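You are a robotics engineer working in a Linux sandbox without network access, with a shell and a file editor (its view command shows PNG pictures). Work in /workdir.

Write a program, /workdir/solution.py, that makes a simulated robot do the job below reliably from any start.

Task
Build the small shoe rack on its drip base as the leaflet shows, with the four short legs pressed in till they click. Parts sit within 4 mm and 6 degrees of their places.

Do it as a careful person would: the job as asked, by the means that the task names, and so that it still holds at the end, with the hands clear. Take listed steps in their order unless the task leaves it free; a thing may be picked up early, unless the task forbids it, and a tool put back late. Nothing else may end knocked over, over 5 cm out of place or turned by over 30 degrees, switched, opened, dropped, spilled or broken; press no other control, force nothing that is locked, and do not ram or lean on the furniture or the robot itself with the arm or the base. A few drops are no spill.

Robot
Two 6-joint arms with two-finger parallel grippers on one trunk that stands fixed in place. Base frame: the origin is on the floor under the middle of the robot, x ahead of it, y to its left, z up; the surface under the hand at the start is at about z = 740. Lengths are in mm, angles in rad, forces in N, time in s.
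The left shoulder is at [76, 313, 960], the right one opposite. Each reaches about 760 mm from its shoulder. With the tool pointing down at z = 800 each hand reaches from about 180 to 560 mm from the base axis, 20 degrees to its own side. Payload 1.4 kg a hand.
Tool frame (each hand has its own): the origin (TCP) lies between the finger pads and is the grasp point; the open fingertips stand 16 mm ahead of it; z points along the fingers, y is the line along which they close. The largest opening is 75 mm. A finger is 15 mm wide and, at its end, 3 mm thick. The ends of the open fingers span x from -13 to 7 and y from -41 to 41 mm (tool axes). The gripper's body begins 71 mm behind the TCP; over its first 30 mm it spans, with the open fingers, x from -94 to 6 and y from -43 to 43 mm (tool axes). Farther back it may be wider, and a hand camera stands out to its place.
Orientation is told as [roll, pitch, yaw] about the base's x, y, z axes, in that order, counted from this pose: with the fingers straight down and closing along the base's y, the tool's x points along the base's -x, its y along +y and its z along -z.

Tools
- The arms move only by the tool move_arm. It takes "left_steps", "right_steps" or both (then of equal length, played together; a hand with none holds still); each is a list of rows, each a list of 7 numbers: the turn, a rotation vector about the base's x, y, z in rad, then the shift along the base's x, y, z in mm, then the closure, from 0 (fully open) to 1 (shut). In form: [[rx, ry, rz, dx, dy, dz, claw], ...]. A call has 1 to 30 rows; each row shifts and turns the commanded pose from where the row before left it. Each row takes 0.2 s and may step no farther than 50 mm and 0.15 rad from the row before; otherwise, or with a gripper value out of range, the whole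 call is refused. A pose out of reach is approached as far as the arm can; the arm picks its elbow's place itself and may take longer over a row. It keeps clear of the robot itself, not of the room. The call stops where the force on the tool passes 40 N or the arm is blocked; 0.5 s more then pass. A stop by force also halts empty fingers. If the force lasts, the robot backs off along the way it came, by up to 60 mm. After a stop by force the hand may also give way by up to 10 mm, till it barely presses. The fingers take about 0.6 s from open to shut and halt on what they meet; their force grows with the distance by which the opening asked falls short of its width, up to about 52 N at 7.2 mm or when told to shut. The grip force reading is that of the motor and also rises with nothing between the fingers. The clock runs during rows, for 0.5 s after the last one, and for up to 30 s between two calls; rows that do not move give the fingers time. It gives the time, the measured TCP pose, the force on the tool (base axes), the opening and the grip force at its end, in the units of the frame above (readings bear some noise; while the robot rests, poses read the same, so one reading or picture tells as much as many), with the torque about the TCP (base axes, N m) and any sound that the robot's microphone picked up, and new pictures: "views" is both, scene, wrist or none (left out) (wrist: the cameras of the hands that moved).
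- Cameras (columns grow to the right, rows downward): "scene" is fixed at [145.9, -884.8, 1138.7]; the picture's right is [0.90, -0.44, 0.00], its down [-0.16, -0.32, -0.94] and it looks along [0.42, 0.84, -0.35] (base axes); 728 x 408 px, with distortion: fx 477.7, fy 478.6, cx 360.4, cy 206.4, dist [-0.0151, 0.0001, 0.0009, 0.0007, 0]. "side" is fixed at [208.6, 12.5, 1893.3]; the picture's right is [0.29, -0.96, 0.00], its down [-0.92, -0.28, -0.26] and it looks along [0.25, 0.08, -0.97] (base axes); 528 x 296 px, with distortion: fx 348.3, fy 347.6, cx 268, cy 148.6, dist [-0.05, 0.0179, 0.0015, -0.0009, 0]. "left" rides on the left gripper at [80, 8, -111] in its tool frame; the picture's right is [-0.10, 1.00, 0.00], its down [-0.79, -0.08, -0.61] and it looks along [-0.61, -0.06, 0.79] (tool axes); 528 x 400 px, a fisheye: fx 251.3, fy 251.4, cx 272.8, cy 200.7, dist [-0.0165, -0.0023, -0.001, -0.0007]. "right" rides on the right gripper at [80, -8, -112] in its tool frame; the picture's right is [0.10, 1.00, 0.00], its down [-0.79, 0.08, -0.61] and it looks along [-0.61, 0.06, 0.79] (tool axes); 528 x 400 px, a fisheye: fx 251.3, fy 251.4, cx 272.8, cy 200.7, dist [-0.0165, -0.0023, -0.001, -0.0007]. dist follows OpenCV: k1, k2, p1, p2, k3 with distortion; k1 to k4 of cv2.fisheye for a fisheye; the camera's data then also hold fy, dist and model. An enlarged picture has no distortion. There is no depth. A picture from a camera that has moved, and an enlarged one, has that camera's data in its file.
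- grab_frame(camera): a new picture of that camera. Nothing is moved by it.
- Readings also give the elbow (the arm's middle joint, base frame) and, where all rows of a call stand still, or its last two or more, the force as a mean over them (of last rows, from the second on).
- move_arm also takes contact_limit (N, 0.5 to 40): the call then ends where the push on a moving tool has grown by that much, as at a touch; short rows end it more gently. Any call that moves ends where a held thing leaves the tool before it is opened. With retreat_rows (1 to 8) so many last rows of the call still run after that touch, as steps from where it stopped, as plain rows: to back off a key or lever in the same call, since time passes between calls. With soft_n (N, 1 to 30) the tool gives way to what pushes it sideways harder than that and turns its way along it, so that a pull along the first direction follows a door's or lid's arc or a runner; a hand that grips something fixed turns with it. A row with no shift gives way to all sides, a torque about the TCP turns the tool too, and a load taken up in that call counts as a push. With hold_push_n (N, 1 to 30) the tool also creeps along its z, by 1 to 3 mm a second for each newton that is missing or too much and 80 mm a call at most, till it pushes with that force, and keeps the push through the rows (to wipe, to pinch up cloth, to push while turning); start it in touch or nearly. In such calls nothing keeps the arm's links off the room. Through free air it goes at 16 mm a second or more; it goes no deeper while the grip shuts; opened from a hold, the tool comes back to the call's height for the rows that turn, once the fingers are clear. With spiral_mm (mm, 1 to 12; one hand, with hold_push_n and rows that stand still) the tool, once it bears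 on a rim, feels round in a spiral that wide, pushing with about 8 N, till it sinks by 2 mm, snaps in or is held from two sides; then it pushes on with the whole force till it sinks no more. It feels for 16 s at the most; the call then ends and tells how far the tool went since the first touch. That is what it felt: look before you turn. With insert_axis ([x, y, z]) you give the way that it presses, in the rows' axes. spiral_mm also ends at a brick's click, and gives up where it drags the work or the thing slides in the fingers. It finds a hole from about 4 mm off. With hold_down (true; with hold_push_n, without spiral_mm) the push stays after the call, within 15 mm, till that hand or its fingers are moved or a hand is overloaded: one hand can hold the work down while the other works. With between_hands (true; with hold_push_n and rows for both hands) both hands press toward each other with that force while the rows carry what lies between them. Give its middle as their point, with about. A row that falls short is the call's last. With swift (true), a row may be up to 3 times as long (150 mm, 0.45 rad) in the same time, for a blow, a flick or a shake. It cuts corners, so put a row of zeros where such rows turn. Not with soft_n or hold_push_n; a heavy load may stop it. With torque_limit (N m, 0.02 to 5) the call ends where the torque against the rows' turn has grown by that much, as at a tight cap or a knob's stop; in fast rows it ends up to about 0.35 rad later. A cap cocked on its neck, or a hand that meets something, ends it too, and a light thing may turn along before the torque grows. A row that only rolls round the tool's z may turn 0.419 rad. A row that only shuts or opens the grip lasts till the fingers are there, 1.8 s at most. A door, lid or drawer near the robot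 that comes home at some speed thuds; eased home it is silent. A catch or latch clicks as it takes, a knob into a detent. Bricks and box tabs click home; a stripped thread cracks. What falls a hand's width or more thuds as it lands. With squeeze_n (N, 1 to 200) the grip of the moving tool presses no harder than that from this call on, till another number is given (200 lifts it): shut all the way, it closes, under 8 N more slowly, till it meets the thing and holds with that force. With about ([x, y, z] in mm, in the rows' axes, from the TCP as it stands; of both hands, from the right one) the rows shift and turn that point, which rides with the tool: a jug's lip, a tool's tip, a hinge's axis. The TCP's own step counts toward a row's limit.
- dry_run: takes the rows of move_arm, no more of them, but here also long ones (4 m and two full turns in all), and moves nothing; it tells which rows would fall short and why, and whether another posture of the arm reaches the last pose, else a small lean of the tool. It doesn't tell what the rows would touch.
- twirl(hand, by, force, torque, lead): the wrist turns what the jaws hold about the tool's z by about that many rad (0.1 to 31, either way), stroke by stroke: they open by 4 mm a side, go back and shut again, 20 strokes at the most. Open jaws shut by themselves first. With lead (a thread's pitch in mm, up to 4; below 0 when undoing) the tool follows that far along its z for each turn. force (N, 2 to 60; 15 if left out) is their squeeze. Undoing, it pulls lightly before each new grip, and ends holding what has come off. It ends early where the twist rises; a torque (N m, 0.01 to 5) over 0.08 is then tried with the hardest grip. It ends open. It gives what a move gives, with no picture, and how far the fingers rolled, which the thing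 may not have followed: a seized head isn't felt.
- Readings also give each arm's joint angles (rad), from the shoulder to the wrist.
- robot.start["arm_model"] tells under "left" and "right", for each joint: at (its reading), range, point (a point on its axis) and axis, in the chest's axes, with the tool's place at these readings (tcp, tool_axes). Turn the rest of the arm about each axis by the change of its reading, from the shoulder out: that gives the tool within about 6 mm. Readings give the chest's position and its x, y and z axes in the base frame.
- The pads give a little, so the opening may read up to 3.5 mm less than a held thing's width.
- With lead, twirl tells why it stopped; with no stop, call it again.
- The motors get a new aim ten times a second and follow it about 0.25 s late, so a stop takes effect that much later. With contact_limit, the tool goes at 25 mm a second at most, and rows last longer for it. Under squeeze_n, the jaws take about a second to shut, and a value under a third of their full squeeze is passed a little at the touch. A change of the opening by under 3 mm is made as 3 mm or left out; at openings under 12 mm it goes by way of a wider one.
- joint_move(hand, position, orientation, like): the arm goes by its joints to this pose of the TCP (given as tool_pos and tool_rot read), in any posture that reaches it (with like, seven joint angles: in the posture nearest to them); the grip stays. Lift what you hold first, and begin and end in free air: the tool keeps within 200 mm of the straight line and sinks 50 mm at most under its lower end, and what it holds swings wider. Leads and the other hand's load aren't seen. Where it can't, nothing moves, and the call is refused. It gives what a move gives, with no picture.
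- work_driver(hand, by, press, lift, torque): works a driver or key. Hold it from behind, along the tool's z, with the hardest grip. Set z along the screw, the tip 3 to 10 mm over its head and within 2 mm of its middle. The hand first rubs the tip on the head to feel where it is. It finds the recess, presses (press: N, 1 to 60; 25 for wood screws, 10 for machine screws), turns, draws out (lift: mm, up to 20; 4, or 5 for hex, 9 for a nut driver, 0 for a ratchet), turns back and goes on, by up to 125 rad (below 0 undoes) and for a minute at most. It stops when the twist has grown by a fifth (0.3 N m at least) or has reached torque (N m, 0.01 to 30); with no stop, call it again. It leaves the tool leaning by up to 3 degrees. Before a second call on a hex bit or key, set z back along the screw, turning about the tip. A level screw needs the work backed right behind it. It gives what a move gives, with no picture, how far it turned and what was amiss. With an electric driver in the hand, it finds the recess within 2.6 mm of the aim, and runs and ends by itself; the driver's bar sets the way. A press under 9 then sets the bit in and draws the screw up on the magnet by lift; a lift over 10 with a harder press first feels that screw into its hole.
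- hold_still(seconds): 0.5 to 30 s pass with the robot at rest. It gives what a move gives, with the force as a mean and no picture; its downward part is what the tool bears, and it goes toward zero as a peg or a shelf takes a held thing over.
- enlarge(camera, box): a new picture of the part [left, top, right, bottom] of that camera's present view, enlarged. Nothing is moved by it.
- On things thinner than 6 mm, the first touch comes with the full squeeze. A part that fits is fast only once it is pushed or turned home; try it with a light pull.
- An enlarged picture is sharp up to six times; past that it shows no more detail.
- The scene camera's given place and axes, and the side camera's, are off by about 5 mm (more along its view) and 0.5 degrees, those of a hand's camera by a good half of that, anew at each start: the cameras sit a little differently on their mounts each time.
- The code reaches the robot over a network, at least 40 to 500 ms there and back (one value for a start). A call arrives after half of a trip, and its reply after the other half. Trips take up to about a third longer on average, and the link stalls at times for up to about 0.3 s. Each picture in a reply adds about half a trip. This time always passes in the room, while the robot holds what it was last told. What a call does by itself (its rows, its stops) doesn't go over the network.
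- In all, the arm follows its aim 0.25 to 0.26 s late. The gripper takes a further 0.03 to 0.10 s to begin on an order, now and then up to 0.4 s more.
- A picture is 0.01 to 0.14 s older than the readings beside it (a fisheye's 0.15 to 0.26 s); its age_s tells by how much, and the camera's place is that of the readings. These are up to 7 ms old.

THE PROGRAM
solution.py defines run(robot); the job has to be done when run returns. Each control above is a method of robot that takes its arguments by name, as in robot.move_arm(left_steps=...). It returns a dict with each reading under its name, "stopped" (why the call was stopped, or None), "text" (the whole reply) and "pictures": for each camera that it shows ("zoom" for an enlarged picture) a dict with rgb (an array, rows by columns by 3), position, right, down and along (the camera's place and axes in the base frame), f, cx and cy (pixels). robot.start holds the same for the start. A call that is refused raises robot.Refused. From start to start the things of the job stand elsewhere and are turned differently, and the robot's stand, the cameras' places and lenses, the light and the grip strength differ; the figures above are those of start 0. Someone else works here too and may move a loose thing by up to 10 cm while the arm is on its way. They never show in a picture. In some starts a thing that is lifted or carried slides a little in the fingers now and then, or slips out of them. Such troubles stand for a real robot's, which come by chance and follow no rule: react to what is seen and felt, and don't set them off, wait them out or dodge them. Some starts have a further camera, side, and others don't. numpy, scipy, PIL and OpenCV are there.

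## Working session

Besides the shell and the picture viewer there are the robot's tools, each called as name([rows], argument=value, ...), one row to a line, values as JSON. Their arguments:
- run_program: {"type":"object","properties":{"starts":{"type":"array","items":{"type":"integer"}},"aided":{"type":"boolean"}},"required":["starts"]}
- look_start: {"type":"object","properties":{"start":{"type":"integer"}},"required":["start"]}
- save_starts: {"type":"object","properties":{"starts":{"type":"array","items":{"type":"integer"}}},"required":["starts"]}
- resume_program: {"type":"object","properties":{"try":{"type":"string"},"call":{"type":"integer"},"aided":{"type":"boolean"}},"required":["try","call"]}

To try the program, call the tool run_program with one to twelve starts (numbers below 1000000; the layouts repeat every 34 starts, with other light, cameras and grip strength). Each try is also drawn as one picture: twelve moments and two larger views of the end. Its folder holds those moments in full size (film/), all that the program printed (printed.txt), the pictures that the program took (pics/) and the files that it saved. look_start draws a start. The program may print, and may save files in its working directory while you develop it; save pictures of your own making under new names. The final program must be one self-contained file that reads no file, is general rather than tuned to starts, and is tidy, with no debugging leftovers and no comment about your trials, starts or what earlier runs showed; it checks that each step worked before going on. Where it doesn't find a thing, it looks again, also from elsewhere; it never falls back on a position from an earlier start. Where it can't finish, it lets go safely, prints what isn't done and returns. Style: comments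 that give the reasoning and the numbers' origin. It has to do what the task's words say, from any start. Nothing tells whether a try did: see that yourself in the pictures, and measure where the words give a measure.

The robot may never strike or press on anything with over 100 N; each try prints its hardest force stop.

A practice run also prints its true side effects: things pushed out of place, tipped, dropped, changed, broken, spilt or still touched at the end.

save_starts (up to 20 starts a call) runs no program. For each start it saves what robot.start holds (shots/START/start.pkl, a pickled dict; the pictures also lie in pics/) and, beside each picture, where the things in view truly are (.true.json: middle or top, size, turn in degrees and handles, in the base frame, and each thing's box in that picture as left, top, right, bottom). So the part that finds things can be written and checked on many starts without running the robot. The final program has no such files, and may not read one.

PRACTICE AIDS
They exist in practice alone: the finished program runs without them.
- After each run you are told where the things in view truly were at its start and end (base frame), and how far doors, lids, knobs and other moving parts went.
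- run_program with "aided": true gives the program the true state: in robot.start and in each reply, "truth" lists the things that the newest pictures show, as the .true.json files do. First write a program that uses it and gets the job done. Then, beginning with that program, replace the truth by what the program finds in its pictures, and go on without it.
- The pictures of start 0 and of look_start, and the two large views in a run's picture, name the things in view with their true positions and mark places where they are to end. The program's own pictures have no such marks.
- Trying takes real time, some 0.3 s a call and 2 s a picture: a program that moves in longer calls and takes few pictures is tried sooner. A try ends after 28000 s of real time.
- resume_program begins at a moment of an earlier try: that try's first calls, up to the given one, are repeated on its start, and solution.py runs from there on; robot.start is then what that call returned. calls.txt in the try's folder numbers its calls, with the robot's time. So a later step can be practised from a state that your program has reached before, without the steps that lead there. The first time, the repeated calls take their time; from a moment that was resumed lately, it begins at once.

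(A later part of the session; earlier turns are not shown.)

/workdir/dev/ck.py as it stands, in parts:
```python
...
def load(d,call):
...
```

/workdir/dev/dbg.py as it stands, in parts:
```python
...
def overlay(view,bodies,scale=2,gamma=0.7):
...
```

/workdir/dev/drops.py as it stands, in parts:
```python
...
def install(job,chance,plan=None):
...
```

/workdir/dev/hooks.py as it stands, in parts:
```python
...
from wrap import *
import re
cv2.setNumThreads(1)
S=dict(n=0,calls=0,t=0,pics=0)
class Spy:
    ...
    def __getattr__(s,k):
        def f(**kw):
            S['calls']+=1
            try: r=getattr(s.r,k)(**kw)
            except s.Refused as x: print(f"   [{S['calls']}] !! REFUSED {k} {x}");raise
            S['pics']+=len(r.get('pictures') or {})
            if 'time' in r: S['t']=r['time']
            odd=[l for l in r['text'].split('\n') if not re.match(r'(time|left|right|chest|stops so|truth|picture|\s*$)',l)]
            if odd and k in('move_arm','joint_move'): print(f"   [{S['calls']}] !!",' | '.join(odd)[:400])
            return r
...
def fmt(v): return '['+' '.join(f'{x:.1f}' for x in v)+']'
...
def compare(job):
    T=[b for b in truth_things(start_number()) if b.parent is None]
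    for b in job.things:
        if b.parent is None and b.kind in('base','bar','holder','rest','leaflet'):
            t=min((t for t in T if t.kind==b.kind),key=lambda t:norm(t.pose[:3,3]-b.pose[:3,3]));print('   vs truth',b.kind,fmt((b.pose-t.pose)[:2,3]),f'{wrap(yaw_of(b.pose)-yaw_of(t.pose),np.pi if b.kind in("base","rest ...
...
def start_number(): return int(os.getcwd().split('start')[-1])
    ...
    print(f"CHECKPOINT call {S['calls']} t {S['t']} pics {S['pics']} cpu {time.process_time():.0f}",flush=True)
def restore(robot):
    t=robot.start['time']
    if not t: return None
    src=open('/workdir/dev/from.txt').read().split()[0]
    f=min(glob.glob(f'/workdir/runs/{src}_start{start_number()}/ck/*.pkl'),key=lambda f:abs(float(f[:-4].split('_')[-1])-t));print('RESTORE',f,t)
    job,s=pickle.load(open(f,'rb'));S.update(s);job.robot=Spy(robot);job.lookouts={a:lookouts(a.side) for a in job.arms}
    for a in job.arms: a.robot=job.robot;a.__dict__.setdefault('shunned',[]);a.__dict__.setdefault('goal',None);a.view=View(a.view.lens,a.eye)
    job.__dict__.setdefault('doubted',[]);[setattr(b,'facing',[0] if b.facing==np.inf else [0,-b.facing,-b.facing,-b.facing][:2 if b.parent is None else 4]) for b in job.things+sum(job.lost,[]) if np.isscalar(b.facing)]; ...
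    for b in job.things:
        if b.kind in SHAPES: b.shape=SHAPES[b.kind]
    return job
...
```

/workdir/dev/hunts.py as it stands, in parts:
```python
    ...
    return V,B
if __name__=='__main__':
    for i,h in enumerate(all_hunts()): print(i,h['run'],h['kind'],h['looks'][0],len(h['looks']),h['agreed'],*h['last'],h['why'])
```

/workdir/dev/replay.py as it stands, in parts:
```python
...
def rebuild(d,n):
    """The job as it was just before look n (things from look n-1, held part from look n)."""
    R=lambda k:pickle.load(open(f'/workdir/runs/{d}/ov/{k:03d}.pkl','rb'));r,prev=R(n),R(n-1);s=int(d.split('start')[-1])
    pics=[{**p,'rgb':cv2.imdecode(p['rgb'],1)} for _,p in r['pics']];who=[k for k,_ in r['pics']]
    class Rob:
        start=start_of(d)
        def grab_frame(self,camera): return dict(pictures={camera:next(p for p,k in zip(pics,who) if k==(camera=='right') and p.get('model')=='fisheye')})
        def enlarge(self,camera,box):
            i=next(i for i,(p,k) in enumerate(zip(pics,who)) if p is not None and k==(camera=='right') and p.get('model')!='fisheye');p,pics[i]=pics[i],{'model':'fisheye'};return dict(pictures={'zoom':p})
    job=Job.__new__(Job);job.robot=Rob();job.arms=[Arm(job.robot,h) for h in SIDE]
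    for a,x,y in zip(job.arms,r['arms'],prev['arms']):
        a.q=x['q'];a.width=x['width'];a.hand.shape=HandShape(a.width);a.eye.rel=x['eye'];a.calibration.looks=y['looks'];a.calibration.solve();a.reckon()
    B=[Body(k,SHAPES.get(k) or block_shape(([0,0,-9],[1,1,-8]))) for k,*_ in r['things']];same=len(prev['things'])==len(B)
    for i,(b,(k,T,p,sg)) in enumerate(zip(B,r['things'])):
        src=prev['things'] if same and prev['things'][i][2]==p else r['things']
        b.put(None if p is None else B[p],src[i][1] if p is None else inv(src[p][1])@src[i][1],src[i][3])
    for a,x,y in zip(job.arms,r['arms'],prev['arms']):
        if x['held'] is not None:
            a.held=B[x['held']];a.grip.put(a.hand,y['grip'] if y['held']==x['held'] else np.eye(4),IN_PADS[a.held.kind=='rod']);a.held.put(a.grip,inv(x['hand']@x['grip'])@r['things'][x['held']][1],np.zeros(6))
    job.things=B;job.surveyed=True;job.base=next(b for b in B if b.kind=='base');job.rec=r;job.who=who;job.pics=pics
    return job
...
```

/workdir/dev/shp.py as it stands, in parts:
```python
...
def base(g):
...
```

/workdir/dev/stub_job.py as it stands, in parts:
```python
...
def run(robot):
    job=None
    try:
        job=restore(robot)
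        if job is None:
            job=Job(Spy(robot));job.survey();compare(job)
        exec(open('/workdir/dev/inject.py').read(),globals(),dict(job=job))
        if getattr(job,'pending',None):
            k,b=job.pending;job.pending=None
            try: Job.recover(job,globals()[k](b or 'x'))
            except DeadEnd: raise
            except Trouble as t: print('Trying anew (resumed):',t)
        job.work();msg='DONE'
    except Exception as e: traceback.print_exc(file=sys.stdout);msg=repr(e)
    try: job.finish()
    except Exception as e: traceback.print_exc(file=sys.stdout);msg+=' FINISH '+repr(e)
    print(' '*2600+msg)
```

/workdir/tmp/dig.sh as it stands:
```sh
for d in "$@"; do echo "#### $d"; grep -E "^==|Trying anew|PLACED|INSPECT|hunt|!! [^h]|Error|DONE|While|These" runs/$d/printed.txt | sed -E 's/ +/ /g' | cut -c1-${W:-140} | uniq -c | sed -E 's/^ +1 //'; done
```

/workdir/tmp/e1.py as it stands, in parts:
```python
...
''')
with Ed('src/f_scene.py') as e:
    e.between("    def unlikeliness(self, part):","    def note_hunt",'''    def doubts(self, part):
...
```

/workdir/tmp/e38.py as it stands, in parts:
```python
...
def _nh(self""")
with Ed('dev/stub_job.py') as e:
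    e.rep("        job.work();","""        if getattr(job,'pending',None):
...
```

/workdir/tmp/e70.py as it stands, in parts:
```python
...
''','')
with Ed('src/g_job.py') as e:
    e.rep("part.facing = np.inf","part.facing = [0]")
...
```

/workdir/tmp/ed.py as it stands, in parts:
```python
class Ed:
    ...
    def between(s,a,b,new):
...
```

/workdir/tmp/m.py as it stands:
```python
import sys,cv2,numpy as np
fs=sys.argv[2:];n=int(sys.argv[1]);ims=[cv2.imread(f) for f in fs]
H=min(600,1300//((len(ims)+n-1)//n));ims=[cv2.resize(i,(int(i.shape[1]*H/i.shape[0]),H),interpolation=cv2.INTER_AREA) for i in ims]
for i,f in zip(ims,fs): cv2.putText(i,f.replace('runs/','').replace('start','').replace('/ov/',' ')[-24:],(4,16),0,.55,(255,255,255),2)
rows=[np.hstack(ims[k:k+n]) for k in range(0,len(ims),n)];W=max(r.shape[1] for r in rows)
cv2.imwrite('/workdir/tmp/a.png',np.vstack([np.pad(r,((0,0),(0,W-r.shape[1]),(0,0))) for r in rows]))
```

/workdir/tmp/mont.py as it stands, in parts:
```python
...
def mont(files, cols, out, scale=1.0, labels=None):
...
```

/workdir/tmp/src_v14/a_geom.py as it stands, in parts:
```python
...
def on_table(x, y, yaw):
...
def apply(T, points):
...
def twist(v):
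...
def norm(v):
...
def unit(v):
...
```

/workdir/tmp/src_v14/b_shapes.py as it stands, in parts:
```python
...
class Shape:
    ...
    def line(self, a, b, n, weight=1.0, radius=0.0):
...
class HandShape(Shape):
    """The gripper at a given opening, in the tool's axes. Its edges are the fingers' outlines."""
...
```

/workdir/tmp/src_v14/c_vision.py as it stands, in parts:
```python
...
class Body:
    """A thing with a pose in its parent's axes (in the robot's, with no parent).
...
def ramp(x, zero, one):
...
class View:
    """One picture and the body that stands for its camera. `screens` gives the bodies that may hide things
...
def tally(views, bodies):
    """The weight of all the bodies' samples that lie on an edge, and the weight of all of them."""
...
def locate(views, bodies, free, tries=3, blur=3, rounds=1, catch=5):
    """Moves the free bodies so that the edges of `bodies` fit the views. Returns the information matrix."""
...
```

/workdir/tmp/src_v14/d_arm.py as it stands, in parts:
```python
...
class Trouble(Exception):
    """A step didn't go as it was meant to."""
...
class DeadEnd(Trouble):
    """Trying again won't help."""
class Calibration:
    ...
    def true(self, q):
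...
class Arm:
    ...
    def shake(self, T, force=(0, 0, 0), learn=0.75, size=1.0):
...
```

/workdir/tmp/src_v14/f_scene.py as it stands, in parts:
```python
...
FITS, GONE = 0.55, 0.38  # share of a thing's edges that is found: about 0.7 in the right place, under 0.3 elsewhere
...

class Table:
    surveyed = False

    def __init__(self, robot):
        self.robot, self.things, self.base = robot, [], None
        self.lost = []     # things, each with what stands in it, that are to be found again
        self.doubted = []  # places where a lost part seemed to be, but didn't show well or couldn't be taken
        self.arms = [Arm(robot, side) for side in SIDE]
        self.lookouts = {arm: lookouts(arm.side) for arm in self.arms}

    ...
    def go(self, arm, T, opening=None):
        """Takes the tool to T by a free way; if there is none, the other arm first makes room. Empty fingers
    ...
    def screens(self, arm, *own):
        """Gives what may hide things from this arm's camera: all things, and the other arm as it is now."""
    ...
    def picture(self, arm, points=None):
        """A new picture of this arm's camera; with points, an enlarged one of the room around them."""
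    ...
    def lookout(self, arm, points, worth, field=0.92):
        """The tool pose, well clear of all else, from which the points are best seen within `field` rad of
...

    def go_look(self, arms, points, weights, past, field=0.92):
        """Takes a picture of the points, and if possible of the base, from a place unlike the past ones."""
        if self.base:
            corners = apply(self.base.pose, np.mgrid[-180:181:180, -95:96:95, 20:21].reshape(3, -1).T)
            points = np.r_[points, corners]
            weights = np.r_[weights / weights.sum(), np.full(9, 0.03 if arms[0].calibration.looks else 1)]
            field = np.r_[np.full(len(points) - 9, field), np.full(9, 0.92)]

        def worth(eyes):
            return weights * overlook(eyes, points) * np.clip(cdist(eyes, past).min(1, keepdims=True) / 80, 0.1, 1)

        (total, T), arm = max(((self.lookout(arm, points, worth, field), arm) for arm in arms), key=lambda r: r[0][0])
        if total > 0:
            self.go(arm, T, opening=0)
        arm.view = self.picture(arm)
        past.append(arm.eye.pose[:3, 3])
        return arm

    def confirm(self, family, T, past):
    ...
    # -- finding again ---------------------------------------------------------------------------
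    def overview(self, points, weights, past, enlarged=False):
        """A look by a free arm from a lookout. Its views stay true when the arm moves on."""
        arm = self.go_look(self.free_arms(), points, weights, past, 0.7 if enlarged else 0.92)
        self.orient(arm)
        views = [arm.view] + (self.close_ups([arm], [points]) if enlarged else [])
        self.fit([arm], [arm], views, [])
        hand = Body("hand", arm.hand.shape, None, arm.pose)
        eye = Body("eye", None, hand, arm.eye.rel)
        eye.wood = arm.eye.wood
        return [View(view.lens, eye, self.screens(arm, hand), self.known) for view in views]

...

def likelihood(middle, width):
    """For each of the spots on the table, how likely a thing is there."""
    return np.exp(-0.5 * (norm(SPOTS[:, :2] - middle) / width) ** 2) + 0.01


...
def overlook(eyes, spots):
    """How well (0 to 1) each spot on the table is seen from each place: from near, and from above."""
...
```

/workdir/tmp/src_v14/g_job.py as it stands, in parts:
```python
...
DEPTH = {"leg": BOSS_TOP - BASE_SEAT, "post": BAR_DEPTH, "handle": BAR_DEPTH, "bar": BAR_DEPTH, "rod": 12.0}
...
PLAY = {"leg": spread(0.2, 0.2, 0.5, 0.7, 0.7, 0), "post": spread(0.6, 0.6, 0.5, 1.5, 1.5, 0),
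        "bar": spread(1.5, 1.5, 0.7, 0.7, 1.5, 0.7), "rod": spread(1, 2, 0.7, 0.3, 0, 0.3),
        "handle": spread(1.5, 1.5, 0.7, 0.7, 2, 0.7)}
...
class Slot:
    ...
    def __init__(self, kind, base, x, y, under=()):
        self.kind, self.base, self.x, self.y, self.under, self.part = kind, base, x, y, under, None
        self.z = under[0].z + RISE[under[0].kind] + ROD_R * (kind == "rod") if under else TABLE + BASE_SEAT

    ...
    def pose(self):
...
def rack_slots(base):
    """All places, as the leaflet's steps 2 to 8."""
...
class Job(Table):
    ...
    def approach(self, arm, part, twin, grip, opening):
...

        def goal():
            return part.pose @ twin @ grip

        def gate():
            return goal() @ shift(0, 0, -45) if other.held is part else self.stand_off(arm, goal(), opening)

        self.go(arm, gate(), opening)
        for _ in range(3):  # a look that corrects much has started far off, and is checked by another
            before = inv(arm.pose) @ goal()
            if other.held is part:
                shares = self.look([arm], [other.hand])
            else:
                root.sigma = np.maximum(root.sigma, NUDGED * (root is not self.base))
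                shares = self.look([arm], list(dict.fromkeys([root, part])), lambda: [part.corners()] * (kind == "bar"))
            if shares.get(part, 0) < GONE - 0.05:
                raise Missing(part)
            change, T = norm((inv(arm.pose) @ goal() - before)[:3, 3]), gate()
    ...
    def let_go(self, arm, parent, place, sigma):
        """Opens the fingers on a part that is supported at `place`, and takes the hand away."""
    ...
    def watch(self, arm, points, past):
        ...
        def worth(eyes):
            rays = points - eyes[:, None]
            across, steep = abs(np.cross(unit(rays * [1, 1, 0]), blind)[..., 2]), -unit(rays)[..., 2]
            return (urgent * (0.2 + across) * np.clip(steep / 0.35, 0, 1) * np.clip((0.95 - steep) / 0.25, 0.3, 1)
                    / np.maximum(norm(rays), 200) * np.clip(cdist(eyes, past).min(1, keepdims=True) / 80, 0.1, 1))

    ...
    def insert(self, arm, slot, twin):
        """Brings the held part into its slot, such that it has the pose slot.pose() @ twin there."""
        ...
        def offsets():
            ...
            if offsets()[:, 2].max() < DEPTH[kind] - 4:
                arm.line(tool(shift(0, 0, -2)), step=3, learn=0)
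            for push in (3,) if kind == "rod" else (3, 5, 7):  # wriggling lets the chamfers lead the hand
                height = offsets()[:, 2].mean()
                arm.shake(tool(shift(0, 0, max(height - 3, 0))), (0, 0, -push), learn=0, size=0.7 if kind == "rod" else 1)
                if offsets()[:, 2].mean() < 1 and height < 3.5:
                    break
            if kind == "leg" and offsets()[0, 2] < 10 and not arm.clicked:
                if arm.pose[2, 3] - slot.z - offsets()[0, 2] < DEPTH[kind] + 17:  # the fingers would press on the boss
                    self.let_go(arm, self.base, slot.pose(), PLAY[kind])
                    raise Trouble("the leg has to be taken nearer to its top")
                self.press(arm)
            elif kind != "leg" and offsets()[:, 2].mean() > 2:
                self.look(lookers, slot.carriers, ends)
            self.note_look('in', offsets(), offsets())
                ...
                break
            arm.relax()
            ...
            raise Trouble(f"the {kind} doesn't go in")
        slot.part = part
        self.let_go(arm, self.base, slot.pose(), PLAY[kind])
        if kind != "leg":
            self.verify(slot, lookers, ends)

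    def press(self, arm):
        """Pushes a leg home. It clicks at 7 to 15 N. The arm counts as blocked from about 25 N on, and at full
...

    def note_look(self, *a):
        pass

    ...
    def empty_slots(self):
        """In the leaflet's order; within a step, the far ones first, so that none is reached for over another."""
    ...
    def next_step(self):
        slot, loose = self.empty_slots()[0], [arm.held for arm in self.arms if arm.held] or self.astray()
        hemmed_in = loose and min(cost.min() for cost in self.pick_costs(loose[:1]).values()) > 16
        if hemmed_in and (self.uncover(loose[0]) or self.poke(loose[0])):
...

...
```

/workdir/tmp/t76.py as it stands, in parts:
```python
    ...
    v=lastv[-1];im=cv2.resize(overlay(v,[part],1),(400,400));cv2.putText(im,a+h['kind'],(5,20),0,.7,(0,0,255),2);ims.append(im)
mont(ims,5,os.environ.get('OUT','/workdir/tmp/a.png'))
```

```bash
cd /workdir && python3 - <<'E'
import sys;sys.path.insert(0,'/workdir/tmp');from ed import Ed
with Ed('src/f_scene.py') as e:
    e.rep('''    def go_look(self, arms, points, weights, past, field=0.92):''','''    def go_look(self, arms, points, weights, past, field=0.92, sight=overlook):''')
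    e.rep('''            return weights * overlook(eyes, points) * np.clip(cdist(eyes, past).min(1, keepdims=True) / 80, 0.1, 1)

        (total, T), arm = max(((self.lookout(arm, points, worth, field), arm) for arm in arms), key=lambda r: r[0][0])
        if total > 0:
            self.go(arm, T, opening=0)
        arm.view = self.picture(arm)
        past.append(arm.eye.pose[:3, 3])
        return arm
''','''            return weights * sight(eyes, points) * novelty(eyes, past)

        (total, T), arm = max(((self.lookout(arm, points, worth, field), arm) for arm in arms), key=lambda r: r[0][0])
        past.append((T @ arm.eye.rel)[:3, 3])
        if total > 0:
            self.go(arm, T, opening=0)
        arm.view = self.picture(arm)
        return arm
''')
    e.rep('''    def overview(self, points, weights, past, enlarged=False):''','''    def overview(self, points, weights, past, enlarged=False, sight=overlook):''')
    e.rep('''past, 0.7 if enlarged else 0.92)''','''past, 0.7 if enlarged else 0.92, sight)''')
s=open('src/f_scene.py').read()
i=s.index('def likelihood(');tail=s[i:];s=s[:i].rstrip()+'\n'
tail=tail.rstrip()+'''


def from_aside(blind, eyes, points):
    """How well each point is seen from each place: from near, across the level direction `blind`, and at a
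    slant that tells heights as well as distances."""
    rays = points - eyes[:, None]
    across, steep = abs(np.cross(unit(rays * [1, 1, 0]), blind)[..., 2]), -unit(rays)[..., 2]
    return (0.2 + across) * ramp(steep, 0, 0.35) * np.clip((0.95 - steep) / 0.25, 0.3, 1) / np.maximum(norm(rays), 200)


def novelty(eyes, past):
    """A look from within 80 mm of a past one tells less that is new."""
    return np.clip(cdist(eyes, past).min(1, keepdims=True) / 80, 0.1, 1)


'''
s=s.replace('class Table:\n',tail+'class Table:\n')
open('src/f_scene.py','w').write(s)
with Ed('src/g_job.py') as e:
    e.between('''            rays = points - eyes[:, None]
''','''        for _ in range(3):
            total, T = self.lookout(watcher''','''            return urgent * from_aside(blind, eyes, points) * novelty(eyes, past)

''')
    e.between('''                if arm.pose[2, 3] - slot.z - offsets()[0, 2] < DEPTH[kind] + 17:''','''            elif kind != "leg" and offsets()''','''                if arm.pose[2, 3] - slot.z - offsets()[0, 2] > DEPTH[kind] + 17:  # or the fingers would press on the boss
                    self.press(arm)
                if not arm.clicked:  # it stands in its socket, and can be taken there by a better grip
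                    self.let_go(arm, self.base, slot.pose(), PLAY[kind])
                    raise Trouble("the leg hasn't clicked")
''')
    e.rep('''        slot.part = part
        self.let_go(arm, self.base, slot.pose(), PLAY[kind])
''','''        slot.part, slot.checked = part, False
        self.let_go(arm, self.base, slot.pose(), PLAY[kind])
''')
    e.rep('''        self.kind, self.base, self.x, self.y, self.under, self.part = kind, base, x, y, under, None
''','''        self.kind, self.base, self.x, self.y, self.under = kind, base, x, y, under
        self.part, self.checked = None, False
''')
    e.rep('''    def note_look(self, *a):
''','''    def check_shelf(self, shelf):
        """A rod's end that lies on a tooth or on the back wall is only 12 mm off its seat, and the look after
        placing a rod often shows just its other end. So each bar's pockets get a close look from above and one
        from aside. A rod that fits these clearly better with its end up there is taken as loose again."""
        aside = functools.partial(from_aside, self.base.pose[:3, 0])
        for bar in shelf[0].carriers:
            ends = apply(bar.pose, [[20, y, 38] for y in (-POCKET_PITCH, 0, POCKET_PITCH)])
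            views = [self.overview(ends, np.ones(3), self.past, True, sight)[-1] for sight in (overlook, aside)]
            for slot in shelf:
                self.check_end(slot, bar, views)
        self.past = [np.zeros(3)]
        for slot in shelf:
            slot.checked = True

    def check_end(self, slot, bar, views):
        rod, seat, results = slot.part, slot.pose(), []
        lever = 2 * apply(inv(seat), bar.pose[:3, 3])[1]
        for x, z in [(0, 0)] + [(x, 12) for x in range(-16, 17, 8)]:
            place = seat @ twist(np.array([x / 2, 0, z / 2, z / lever, 0, -x / lever]))
            rod.put(self.base, inv(self.base.pose) @ place, 2 * PLAY["rod"])
            locate(views, [rod], [rod], tries=0)
            hit, total = tally(views, [rod])
            results.append((hit - GONE * total - 15 * (z > 0), hit / (total + 1e-9), z, rod.rel))
        _, share, z, place = max(results, key=lambda r: r[0])
        self.note_end(slot, bar, results)
        if z > 0:
            rod.put(self.base, place, 2 * PLAY["rod"])
            slot.part = None
            raise Trouble("a rod's end isn't in its pocket")
        rod.put(self.base, inv(self.base.pose) @ seat, PLAY["rod"])

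    def note_end(self, *a):
        pass

    def note_look(self, *a):
''')
    e.rep('''        hemmed_in = loose and min(''','''        for shelf in (self.steps[2], self.steps[5]):
            if not loose and all(rod.part for rod in shelf) and not all(rod.checked for rod in shelf):
                self.check_shelf(shelf)
        hemmed_in = loose and min(''')
E
grep -n "note_" dev/build.py | head; cat >> dev/hooks.py <<'E'
Job.note_end=lambda self,slot,bar,R:print(f"  * END y{slot.y:.0f} z{slot.z:.0f} look{S['n']}",' '.join(f'{r[0]:.0f}/{r[1]:.2f}' for r in R),flush=True)
E
sed -i 's/^def restore(robot):/def restore(robot):/; s/^    for b in job.things:$/    [s.__dict__.setdefault("checked",False) for st in job.steps for s in st]\n    for b in job.things:/' dev/hooks.py; grep -n 'setdefault("checked"' -B2 -A2 dev/hooks.py | cut -c1-140; grep -n "steps\[5\]\|steps += " src/g_job.py; ls runs/051_start62/ck | tr '\n' ' '
```

```text
55-def compare(job):
56-    T=[b for b in truth_things(start_number()) if b.parent is None]
57:    [s.__dict__.setdefault("checked",False) for st in job.steps for s in st]
58-    for b in job.things:
59-        if b.parent is None and b.kind in('base','bar','holder','rest','leaflet'):
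--
94-    for a in job.arms: a.robot=job.robot;a.__dict__.setdefault('shunned',[]);a.__dict__.setdefault('goal',None);a.view=View(a.view.lens,a
95-    job.__dict__.setdefault('doubted',[]);[setattr(b,'facing',[0] if b.facing==np.inf else [0,-b.facing,-b.facing,-b.facing][:2 if b.pare
96:    [s.__dict__.setdefault("checked",False) for st in job.steps for s in st]
97-    for b in job.things:
98-        if b.kind in SHAPES: b.shape=SHAPES[b.kind]
61:        steps += [bars, rods, [Slot("handle", base, bar.x, 0, [bar]) for bar in bars] if tier else pegs]
620:        for shelf in (self.steps[2], self.steps[5]):
0022_61.2.pkl 0054_141.2.pkl 0088_221.8.pkl 0117_292.6.pkl 0145_362.0.pkl 0172_418.6.pkl 0202_484.6.pkl 0231_550.4.pkl 0257_605.3.pkl 0293_680.3.pkl 0323_748.4.pkl 0352_818.4.pkl 0377_874.7.pkl 0404_936.9.pkl 0433_999.4.pkl 0463_1066.0.pkl 0507_1158.7.pkl 0553_1254.1.pkl 0583_1318.0.pkl 0612_1388.5.pkl 
```

```bash
cd /workdir && python3 - <<'E'
import json,glob
f=sorted(glob.glob('shots/0/pics/*left.true.json'))[0];j=json.load(open(f));print(type(j),(j if isinstance(j,list) else list(j.items()))[:2] if isinstance(j,list) else str(j)[:900])
E
grep -n "truth" dev/*.py | cut -c1-200 | head
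```

```text
<class 'dict'> {'time_s': 0.0, 'things': [{'name': 'drip base', 'centre': [527.0, 20.0, 754.0], 'size': [360.0, 190.0, 28.0], 'yaw': -86.0, 'tilt': 0, 'foot_top_z': [740.0, 768.0], 'box': [1, 181, 120, 272]}, {'name': 'long post', 'centre': [629.0, 392.0, 811.0], 'size': [12.0, 12.0, 130.0], 'yaw': -96.0, 'tilt': 0, 'foot_top_z': [746.0, 876.0]}, {'name': 'long post', 'centre': [624.0, 346.0, 811.0], 'size': [12.0, 12.0, 130.0], 'yaw': -96.0, 'tilt': 0, 'foot_top_z': [746.0, 876.0]}, {'name': 'long post', 'centre': [620.0, 299.0, 811.0], 'size': [12.0, 12.0, 130.0], 'yaw': -96.0, 'tilt': 0, 'foot_top_z': [746.0, 876.0], 'box': [137, 286, 149, 306]}, {'name': 'long post', 'centre': [615.0, 253.0, 811.0], 'size': [12.0, 12.0, 130.0], 'yaw': -96.0, 'tilt': 0, 'foot_top_z': [746.0, 876.0], 'box': [113, 251, 141, 306]}, {'name': 'side bar', 'centre': [331.0, 347.0, 762.0], 'size': [23.0, 163.0, 44.0], 'yaw'
dev/hooks.py:16:            odd=[l for l in r['text'].split('\n') if not re.match(r'(time|left|right|chest|stops so|truth|picture|\s*$)',l)]
dev/hooks.py:56:    T=[b for b in truth_things(start_number()) if b.parent is None]
dev/hooks.py:60:            t=min((t for t in T if t.kind==b.kind),key=lambda t:norm(t.pose[:3,3]-b.pose[:3,3]));print('   vs truth',b.kind,fmt((b.pose-t.pose)[:2,3]),f'{wrap(yaw_of(b.pose)-yaw_of(t.p
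dev/lay.py:17:    mont([draw(truth_things(s),s,0.25) for s in range(34)],6,'/workdir/tmp/a.png')
dev/paper.py:46:        R=Fake(s);job=Job(R);init_truth(job,s);t0=time.time()
dev/t12.py:3:R=Fake(0);job=Job(R);init_truth(job,0)
dev/t14.py:3:job=Job(Spy(paper.Fake(1)));init_truth(job,1);os.chdir('/tmp');checkpoint(job)
dev/t18.py:4:T=truth_things(int(sys.argv[1]))
dev/t20.py:20:print(*[f'{b.kind}{b.pose[:2,3].round()}{yaw_of(b.pose)/DEG:.0f}' for b in truth_things(s) if b.parent is None])
dev/t21.py:11:    L=[b for b in truth_things(s) if b.kind=='leaflet'][0]
```

```bash
cd /workdir && python3 - <<'E'
import sys;sys.path.insert(0,'/workdir/tmp');from ed import Ed
with Ed('dev/hooks.py') as e:
    e.rep('''    [s.__dict__.setdefault("checked",False) for st in job.steps for s in st]
    for b in job.things:
        if b.parent is None''','''    for b in job.things:
        if b.parent is None''')
    e.rep('''            if 'time' in r: S['t']=r['time']
''','''            if 'time' in r: S['t']=r['time']
            if r.get('pictures') and r.get('truth'): S['truth']=r['truth']
''')
    e.between('Job.note_end=',None,'''def true_things():
    t=S.get('truth') or []
    return t['things'] if isinstance(t,dict) else t
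def _ne(self,slot,bar,R):
    p=slot.pose()[:3,3];t=min((t for t in true_things() if t['name']=='shelf rod'),key=lambda t:norm(np.array(t['centre'])-p),default=None)
    print(f"  * END y{slot.y:.0f} z{slot.z:.0f} look{S['n']}",' '.join(f'{r[0]:.0f}/{r[1]:.2f}' for r in R),'truth',t and fmt(np.array(t['centre'])-p),flush=True)
Job.note_end=_ne
def judge(job):
    seen=[]
    for cam in('scene','side'):
        try: job.robot.grab_frame(camera=cam)
        except Exception: continue
        seen+=[t for t in true_things() if t not in seen]
    if not seen: return 'no truth'
    b=next(t for t in seen if t['name']=='drip base');base=Body('base',None,None,on_table(*b['centre'][:2],b['yaw']*DEG));slots=sum(rack_slots(base),[])
    name={'long post':('post',65),'side bar':('bar',22),'shelf rod':('rod',0),'hoop handle':('handle',38)};out=[];worst=0;n=0
    for t in {json.dumps(t['centre']):t for t in seen if t['name'] in name}.values():
        k,h=name[t['name']];d=min((np.array(t['centre'])-s.pose()[:3,3]-[0,0,h] for s in slots if s.kind==k),key=norm);n+=1;worst=max(worst,norm(d))
        if norm(d)>3.6: out.append(f"{k}{fmt(d)}")
    return f"TRUTH {n} parts, worst {worst:.1f} "+(' '.join(out) or 'OK')
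''')
with Ed('dev/stub_job.py') as e:
    e.rep('''    print(' '*2600+msg)''','''    try: msg+=' '+judge(job)
    except Exception as e: traceback.print_exc(file=sys.stdout)
    print(' '*2600+msg)''')
E
sed -i 's/^import re$/import re,json/' dev/hooks.py
cat >> dev/drops.py <<'E'
def perch(job,chance):
    """Leaves rods with one end on a tooth or on the back wall."""
    rng=np.random.default_rng(start_number()+1);go,ver,D=Job.let_go,Job.verify,dict(done=set(),skip=False)
    def let_go(self,arm,parent,place,sigma):
        part=arm.held
        if part.kind=='rod' and parent is self.base and part not in D['done'] and rng.random()<chance:
            D['done'].add(part);D['skip']=True;s=rng.choice([-1,1]);L=2*SOCKET_X*s
            x,y=(rng.choice([-1,1])*rng.uniform(9,15),0) if rng.random()<0.65 else (0,7*s)
            rel=inv(place)@arm.pose
            T=lambda x,y,z:place@twist(np.array([x/2,y,z/2,z/L,0,-x/L]))@rel
            print(f"   [{S['calls']}] !! INJECTED PERCH end {s} x {x:.0f} y {y}",flush=True)
            arm.line(T(0,0,22),step=2,learn=0);arm.shake(T(0,0,22),learn=0);arm.line(T(x,y,22),step=2,learn=0);arm.shake(T(x,y,22),learn=0);arm.line(T(x,y,12),step=2,learn=0)
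        return go(self,arm,parent,place,sigma)
    def verify(self,slot,*a):
        if D['skip']: D['skip']=False;return
        return ver(self,slot,*a)
    Job.let_go,Job.verify=let_go,verify
E
cat > dev/inject.py <<'E'
import drops
def limit(job,n):
    left=len(job.empty_slots());f=Job.next_step
    def g(self):
        if len(self.empty_slots())<=left-n: raise DeadEnd('LIMIT')
        return f(self)
    Job.next_step=g
limit(job,2)
#drops.install(job,dict(leg=.1,bar=.15,rod=.15,post=.15,handle=.3))
drops.perch(job,1)
E
echo 051 > dev/from.txt; cp dev/stub_job.py solution.py; python3 -c "
import sys;sys.path.insert(0,'dev');import hooks,drops"; cat dev/wrap.py | head -20
```

```text
from dbg import *
import json, traceback
def truth_things(s):
    T={}
    for f in glob.glob(f'/workdir/shots/{s%34}/pics/*.true.json'):
        for t in json.load(open(f))['things']: T[(t['name'],tuple(t['centre']))]=t
    T=list(T.values());B=[];mk=lambda k,p,T,sg=None:B.append(Body(k,SHAPES[k],p,T,sg)) or B[-1]
    get=lambda n:[t for t in T if t['name']==n]
    t=get('drip base')[0];mk('base',None,on_table(*t['centre'][:2],t['yaw']*DEG),STANDING)
    for t in get('side bar'): mk('bar',None,on_table(*t['centre'][:2],t['yaw']*DEG),STANDING)
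    P=np.array([t['centre'][:2] for t in get('long post')]);h=np.array(get('hoop handle')[0]['centre'][:2]);d=unit(P.mean(0)-h)
    H=mk('holder',None,on_table(*(P.mean(0)-90*d),np.arctan2(d[1],d[0])),STANDING);x,y,a=pickle.load(open('/workdir/dev/leaflets.pkl','rb'))[s%34];mk('card',mk('leaflet',None,on_table(x,y,a*DEG),STANDING),pose(rot_y(29.7*DEG),[0,0,46]))
    for y in np.linspace(-70,70,4):
        mk('leg',H,shift(-90,y,6),spread(.3,.3,0,1,1,0));mk('post',H,shift(90,y,6),spread(.3,.3,0,1,1,0))
    for x in (-35,30): mk('handle',H,shift(x,0,6),spread(.5,.5,0,0,1,.3))
    R=get('shelf rod');c=np.mean([t['centre'] for t in R],0);rest=mk('rest',None,on_table(*c[:2],R[0]['yaw']*DEG+np.pi/2),STANDING)
    for k in range(6): mk('rod',rest,shift((k-2.5)*38,0,23),spread(.5,1.5,0,0,0,.1))
    return B
def init_truth(job,s):
    job.things=truth_things(s);job.base=job.things[0]
```

resume_program(try="051_start62", call=257, aided=true)

```text
start 62: the program ran to its end; ended at 882 s after 133 calls; force stops 0; side effects: none; picture: runs/052_start62/film.png
truly, at the start (base frame, mm): drip base middle [551.0, 80.0, 754.0], turned -91.0 degrees; long post middle [624.0, 485.0, 811.0], turned -91.0 degrees; long post middle [623.0, 438.0, 811.0], turned -91.0 degrees; long post middle [623.0, 392.0, 811.0], turned -91.0 degrees; long post middle [622.0, 345.0, 811.0], turned -91.0 degrees; side bar middle [333.0, 240.0, 762.0], turned 171.0 degrees; side bar middle [352.0, -93.0, 762.0], turned 173.0 degrees; shelf rod middle [538.0, -209.0, 763.0], turned 23.0 degrees; shelf rod middle [552.0, -244.0, 763.0], turned 23.0 degrees; shelf rod middle [567.0, -279.0, 763.0], turned 23.0 degrees; side bar middle [419.0, 133.0, 762.0], turned -176.0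 degrees; side bar middle [296.0, -97.0, 762.0], turned -179.0 degrees; shelf rod middle [582.0, -314.0, 763.0], turned 23.0 degrees; shelf rod middle [597.0, -349.0, 763.0], turned 23.0 degrees; shelf rod middle [611.0, -384.0, 763.0], turned 23.0 degrees; hoop handle middle [498.0, 417.0, 784.0], turned -1.0 degrees
truly, at the end (base frame, mm): drip base middle [551.0, 80.0, 754.0], turned -91.0 degrees; long post middle [625.0, 233.0, 877.0], turned -91.0 degrees; long post middle [623.0, 438.0, 811.0], turned -91.0 degrees; long post middle [622.0, 391.0, 811.0], turned -91.0 degrees; long post middle [622.0, 345.0, 811.0], turned -91.0 degrees; side bar middle [333.0, 240.0, 762.0], turned 171.0 degrees; side bar middle [547.0, -75.0, 810.0], turned 89.0 degrees; shelf rod middle [591.0, 78.0, 817.0], turned 89.0 degrees; shelf rod middle [551.0, 80.0, 817.0], turned 89.0 degrees; shelf rod middle [567.0, -279.0, 763.0], turned 23.0 degrees; side bar middle [554.0, 235.0, 810.0], turned -91.0 degrees; side bar middle [296.0, -97.0, 762.0], turned -179.0 degrees; shelf rod middle [582.0, -314.0, 763.0], turned 23.0 degrees; shelf rod middle [510.0, 82.0, 817.0], turned 89.0 degrees; shelf rod middle [611.0, -383.0, 763.0], turned 23.0 degrees; hoop handle middle [498.0, 417.0, 784.0], turned -1.0 degrees
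                                                                                                                                                                                                                                                                                                                                                                                                                                                                                                                                                                                                                                                                                                                                                                                                                                                                                                                                                                                                                                                                                                                                                                                                                                                                                                                                                                                                                                                                                                                                                                                                                                                                                                                                                                                                                                                                                                                                                                                                                                                                                                                                                                                                                                                                                                                                   DeadEnd('LIMIT')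 TRUTH 15 parts, worst 465.9 post[-0.7 204.2 -66.0] post[-1.7 157.2 -66.0] post[-1.7 111.2 -66.0] bar[-220.7 5.0 -48.0] rod[-24.0 -358.3 -54.0] bar[-252.3 -22.0 -48.0] rod[-9.0 -393.3 -54.0] rod[20.0 -462.3 -54.0] handle[-55.7 182.0 -200.0]
```

```bash
cd /workdir && sed -i 's/PLACED|INSPECT/PLACED|\\* END|TRUTH|INSPECT/' tmp/dig.sh && W=170 bash tmp/dig.sh 052_start62
```

```text
#### 052_start62
== rod cost 0.8 right [-0. -1. 3.] z[ 0. 0.5 -0.87] 
 [283] !! INJECTED PERCH end 1 x 12 y 0
 * END y-40 z817 look34 24/0.70 -14/0.39 -10/0.43 -20/0.33 -35/0.20 -35/0.20 truth [-7.2 -13.6 0.0]
 * END y0 z817 look34 27/0.82 -19/0.34 -11/0.42 -15/0.38 -20/0.33 -25/0.29 truth [-8.2 -10.6 0.0]
 * END y40 z817 look34 2/0.42 -16/0.37 -3/0.51 -7/0.48 -19/0.34 -20/0.33 truth [-1.2 -10.7 6.0]
 * END y-40 z817 look36 31/0.81 -2/0.52 -11/0.42 -23/0.30 -30/0.19 -24/0.26 truth [-7.6 -13.7 0.0]
 * END y0 z817 look36 29/0.80 4/0.59 -7/0.46 -6/0.47 -23/0.31 -17/0.36 truth [-8.6 -10.8 0.0]
 * END y40 z817 look36 7/0.47 -15/0.38 -11/0.42 -6/0.47 10/0.73 10/0.74 truth [-1.6 -10.9 6.0]
Trying anew: a rod's end isn't in its pocket.
== rod cost 1.0 left [-0. -1. 3.] z[ 0. 0.34 -0.94] 
 * PLACED rod 0.72 [-0.1 0.4 -0.4] [-0.9 0.4 0.5]
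 * END y-40 z817 look41 33/0.79 -13/0.40 -3/0.50 -23/0.31 -30/0.24 -30/0.20 truth [-8.0 -13.0 0.0]
 * END y0 z817 look41 23/0.68 -27/0.27 -13/0.40 -5/0.47 -28/0.27 -39/0.19 truth [-8.0 -11.1 0.0]
 * END y40 z817 look41 28/0.72 -21/0.32 -14/0.39 4/0.56 -31/0.24 -34/0.22 truth [-9.0 -9.2 0.0]
 * END y-40 z817 look43 24/0.71 -7/0.46 -16/0.37 -18/0.34 -16/0.37 -27/0.25 truth [-8.0 -12.8 0.0]
 * END y0 z817 look43 28/0.77 7/0.64 -9/0.45 -8/0.46 -18/0.35 -17/0.36 truth [-8.0 -11.0 0.0]
 * END y40 z817 look43 18/0.72 -5/0.51 -4/0.52 2/0.59 -12/0.42 -9/0.44 truth [-9.0 -9.2 0.0]
== post cost 0.8 left [ 0. 0. 110.] z[ 0.64 0. -0.77] 
 * PLACED post 0.84 [ 0. -0.4 0.5]
 job.work();msg='DONE'
 DeadEnd('LIMIT') TRUTH 15 parts, worst 465.9 post[-0.7 204.2 -66.0] post[-1.7 157.2 -66.0] post[-1.7 111.2 -66.0] bar[-220.7 5.0 -48.0] rod[-24.0 -358.3 -54.0] bar[-252.
```

```bash
cd /workdir && python3 - <<'E'
import sys;sys.path.insert(0,'/workdir/tmp');from ed import Ed
with Ed('src/g_job.py') as e:
    e.between('''    def check_shelf(self, shelf):''','''    def note_end(''','''    def check_shelf(self, shelf):
        """A rod's end that lies on a tooth or on the back wall is only 12 mm off its seat, and the look after
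        placing a rod often shows just its other end. So each bar's pockets get a close look from above and one
        from aside."""
        ends = [[20, y, 38] for y in (-POCKET_PITCH, 0, POCKET_PITCH)]
        views = [self.overview(apply(bar.pose, ends), np.ones(3), self.past, True, sight)[-1] for bar in shelf[0].carriers
                 for sight in (overlook, functools.partial(from_aside, self.base.pose[:3, 0]))]
        self.past = [np.zeros(3)]
        for slot in shelf:
            self.check_ends(slot, views)

    def check_ends(self, slot, views):
        """Fits a rod as seated, and with either end up beside its pocket. Unless the first does best, or nearly
        so, the rod is taken as loose again."""
        rod, seat, results = slot.part, inv(self.base.pose) @ slot.pose(), []
        for x, z, lever in [(0, 0, 1), *itertools.product(range(-16, 17, 8), [12], (-2 * SOCKET_X, 2 * SOCKET_X))]:
            rod.put(self.base, seat @ twist(np.array([x / 2, 0, z / 2, z / lever, 0, -x / lever])), 2 * PLAY["rod"])
            locate(views, [rod], [rod], tries=0)
            hit, total = tally(views, [rod])
            results.append((hit / (total + 1) + 0.05 * (z == 0), z, rod.rel))
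        share, z, place = max(results, key=lambda result: result[0])
        self.note_end(slot, results)
        if z > 0 or share < GONE:
            rod.put(self.base, place, 2 * PLAY["rod"])
            slot.part = None
            raise Trouble("a rod's end isn't in its pocket")
        rod.put(self.base, seat, PLAY["rod"])
        slot.checked = True

''')
with Ed('dev/hooks.py') as e:
    e.rep("def _ne(self,slot,bar,R):","def _ne(self,slot,R):")
    e.rep("""' '.join(f'{r[0]:.0f}/{r[1]:.2f}' for r in R),'truth',t and fmt(np.array(t['centre'])-p)""","""f'{R[0][0]:.2f} vs {max(r[0] for r in R[1:]):.2f}','true dz',t and round(t['centre'][2]-p[2])""")
E
cat > tmp/t82.py <<'E'
import sys;sys.path.insert(0,'/workdir/dev')
from replay import *
def shelf_case(d,n):
    R=[pickle.load(open(f'/workdir/runs/{d}/ov/{k:03d}.pkl','rb')) for k in range(n-3,n+1)]
    job=rebuild(d,n);r=R[-1]
    for b,(k,T,p,sg) in zip(job.things,r['things']): b.put(b.parent,T if p is None else inv(r['things'][p][1])@T,sg)
    views=[]
    for r in R:
        k,p=r['pics'][-1];p={**p,'rgb':cv2.imdecode(p['rgb'],1)};x=r['arms'][k]
        hand=Body('hand',HandShape(x['width']),None,x['hand']);eye=Body('eye',None,hand,x['eye']);eye.wood=job.arms[k].eye.wood
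        o=job.arms[1-k];o.q=r['arms'][1-k]['q']
        views.append(View(p,eye,job.screens(job.arms[k],hand),job.known))
    job.steps=rack_slots(job.base)
    for st in job.steps:
        for s in st:
            c=[b for b in job.things if b.kind==s.kind and b.parent is job.base and norm(b.pose[:3,3]-s.pose()[:3,3])<15]
            s.part=c[0] if c else None
    return job,views
if __name__=='__main__':
    for d,n in [('052_start62',36),('052_start62',43)]:
        job,views=shelf_case(d,n);shelf=job.steps[5] if job.steps[5][0].part else job.steps[2]
        for s in shelf:
            t=time.time()
            try: job.check_ends(s,views)
            except Trouble as x: print(x)
            print(round(time.time()-t,1))
        mont([overlay(v,job.things,1.0) for v in views],4,f'/workdir/tmp/sh{n}.png')
E
python3 tmp/t82.py; python3 tmp/m.py 1 tmp/sh36.png tmp/sh43.png
```

```text
Traceback (most recent call last):
  File "/workdir/tmp/t82.py", line 21, in <module>
    job,views=shelf_case(d,n);shelf=job.steps[5] if job.steps[5][0].part else job.steps[2]
              ~~~~~~~~~~^^^^^
  File "/workdir/tmp/t82.py", line 5, in shelf_case
    job=rebuild(d,n);r=R[-1]
  File "/workdir/dev/replay.py", line 15, in rebuild
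    class Rob:
  File "/workdir/dev/replay.py", line 16, in Rob
    start=start_of(d)
  File "/workdir/dev/replay.py", line 8, in start_of
    j=json.load(open(f'/workdir/runs/{d}/pics/000_{h}.json'));p=st['pictures'][h]
                ~~~~^^^^^^^^^^^^^^^^^^^^^^^^^^^^^^^^^^^^^^^^
FileNotFoundError: [Errno 2] No such file or directory: '/workdir/runs/052_start62/pics/000_left.json'
[ WARN:0@0.006] global loadsave.cpp:275 findDecoder imread_('tmp/sh36.png'): can't open/read file: check file path/integrity
[ WARN:0@0.006] global loadsave.cpp:275 findDecoder imread_('tmp/sh43.png'): can't open/read file: check file path/integrity
Traceback (most recent call last):
  File "/workdir/tmp/m.py", line 3, in <module>
    H=min(600,1300//((len(ims)+n-1)//n));ims=[cv2.resize(i,(int(i.shape[1]*H/i.shape[0]),H),interpolation=cv2.INTER_AREA) for i in ims]
                                                                ^^^^^^^
AttributeError: 'NoneType' object has no attribute 'shape'
```

View /workdir/tmp/a.png

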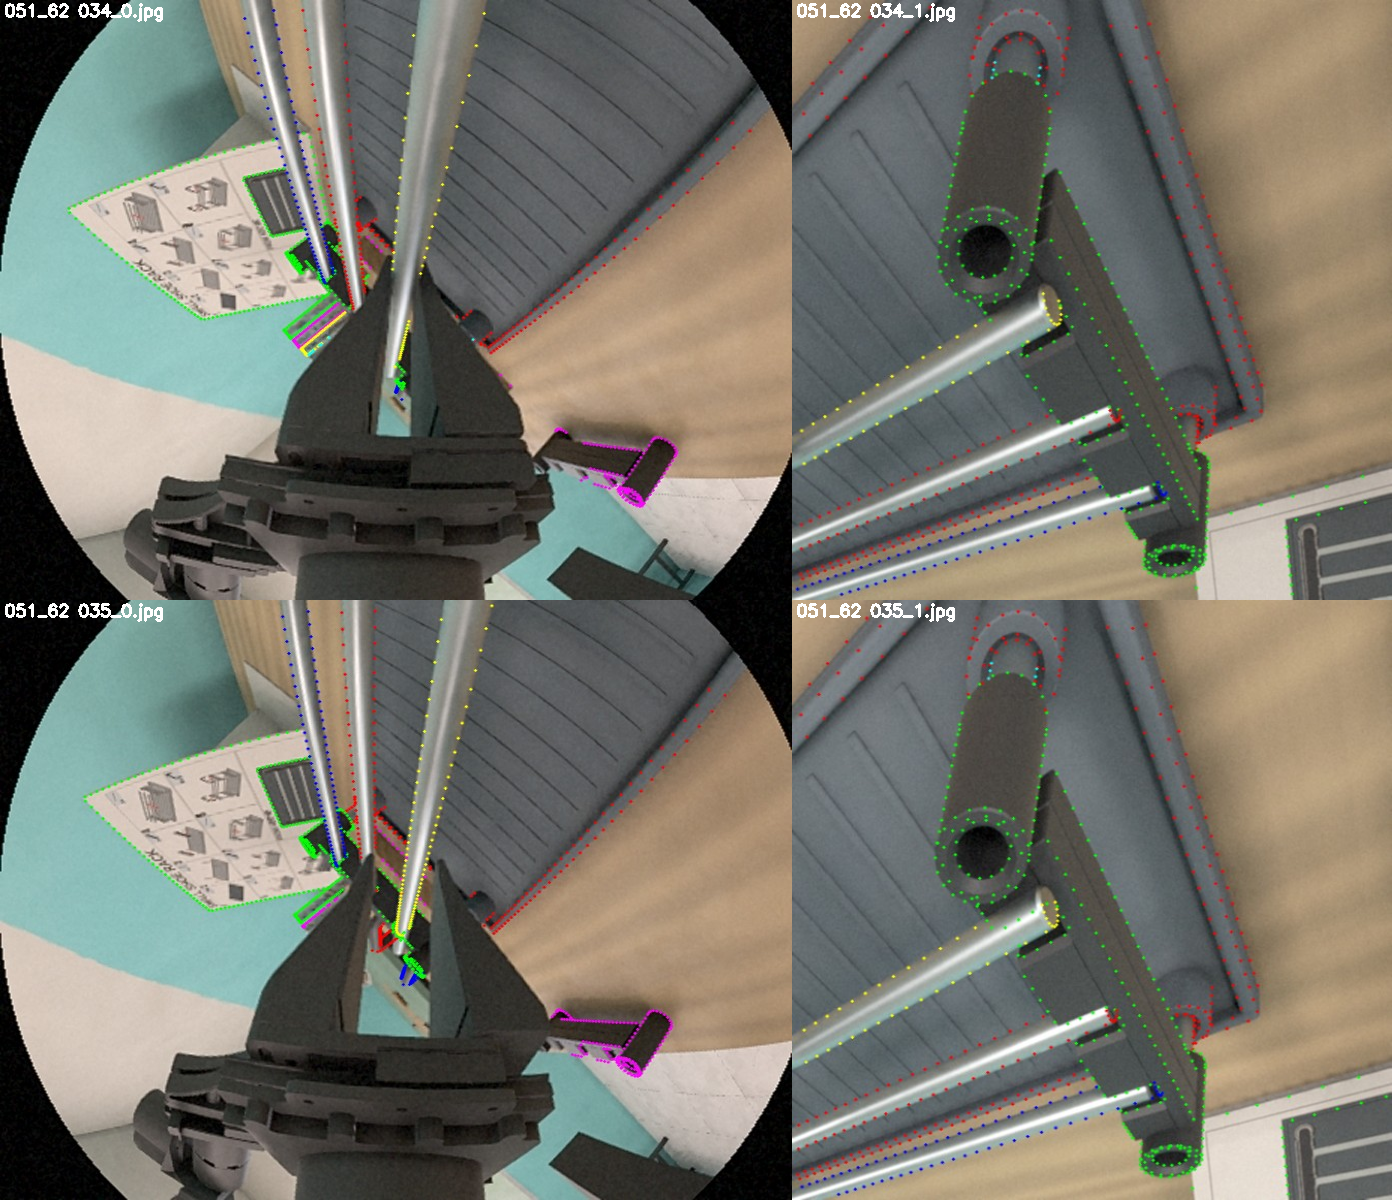

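```bash
cd /workdir && cp runs/051_start62/pics/000_* runs/052_start62/pics/ && python3 tmp/t82.py && python3 tmp/m.py 1 tmp/sh36.png tmp/sh43.png
```

```text
  * END y-40 z817 look0 0.81 vs 0.48 true dz None
0.6
  * END y0 z817 look0 0.81 vs 0.55 true dz None
0.6
  * END y40 z817 look0 0.46 vs 0.77 true dz None
a rod's end isn't in its pocket
0.6
  * END y-40 z817 look0 0.78 vs 0.54 true dz None
0.6
  * END y0 z817 look0 0.72 vs 0.50 true dz None
0.6
  * END y40 z817 look0 0.72 vs 0.56 true dz None
0.6
```

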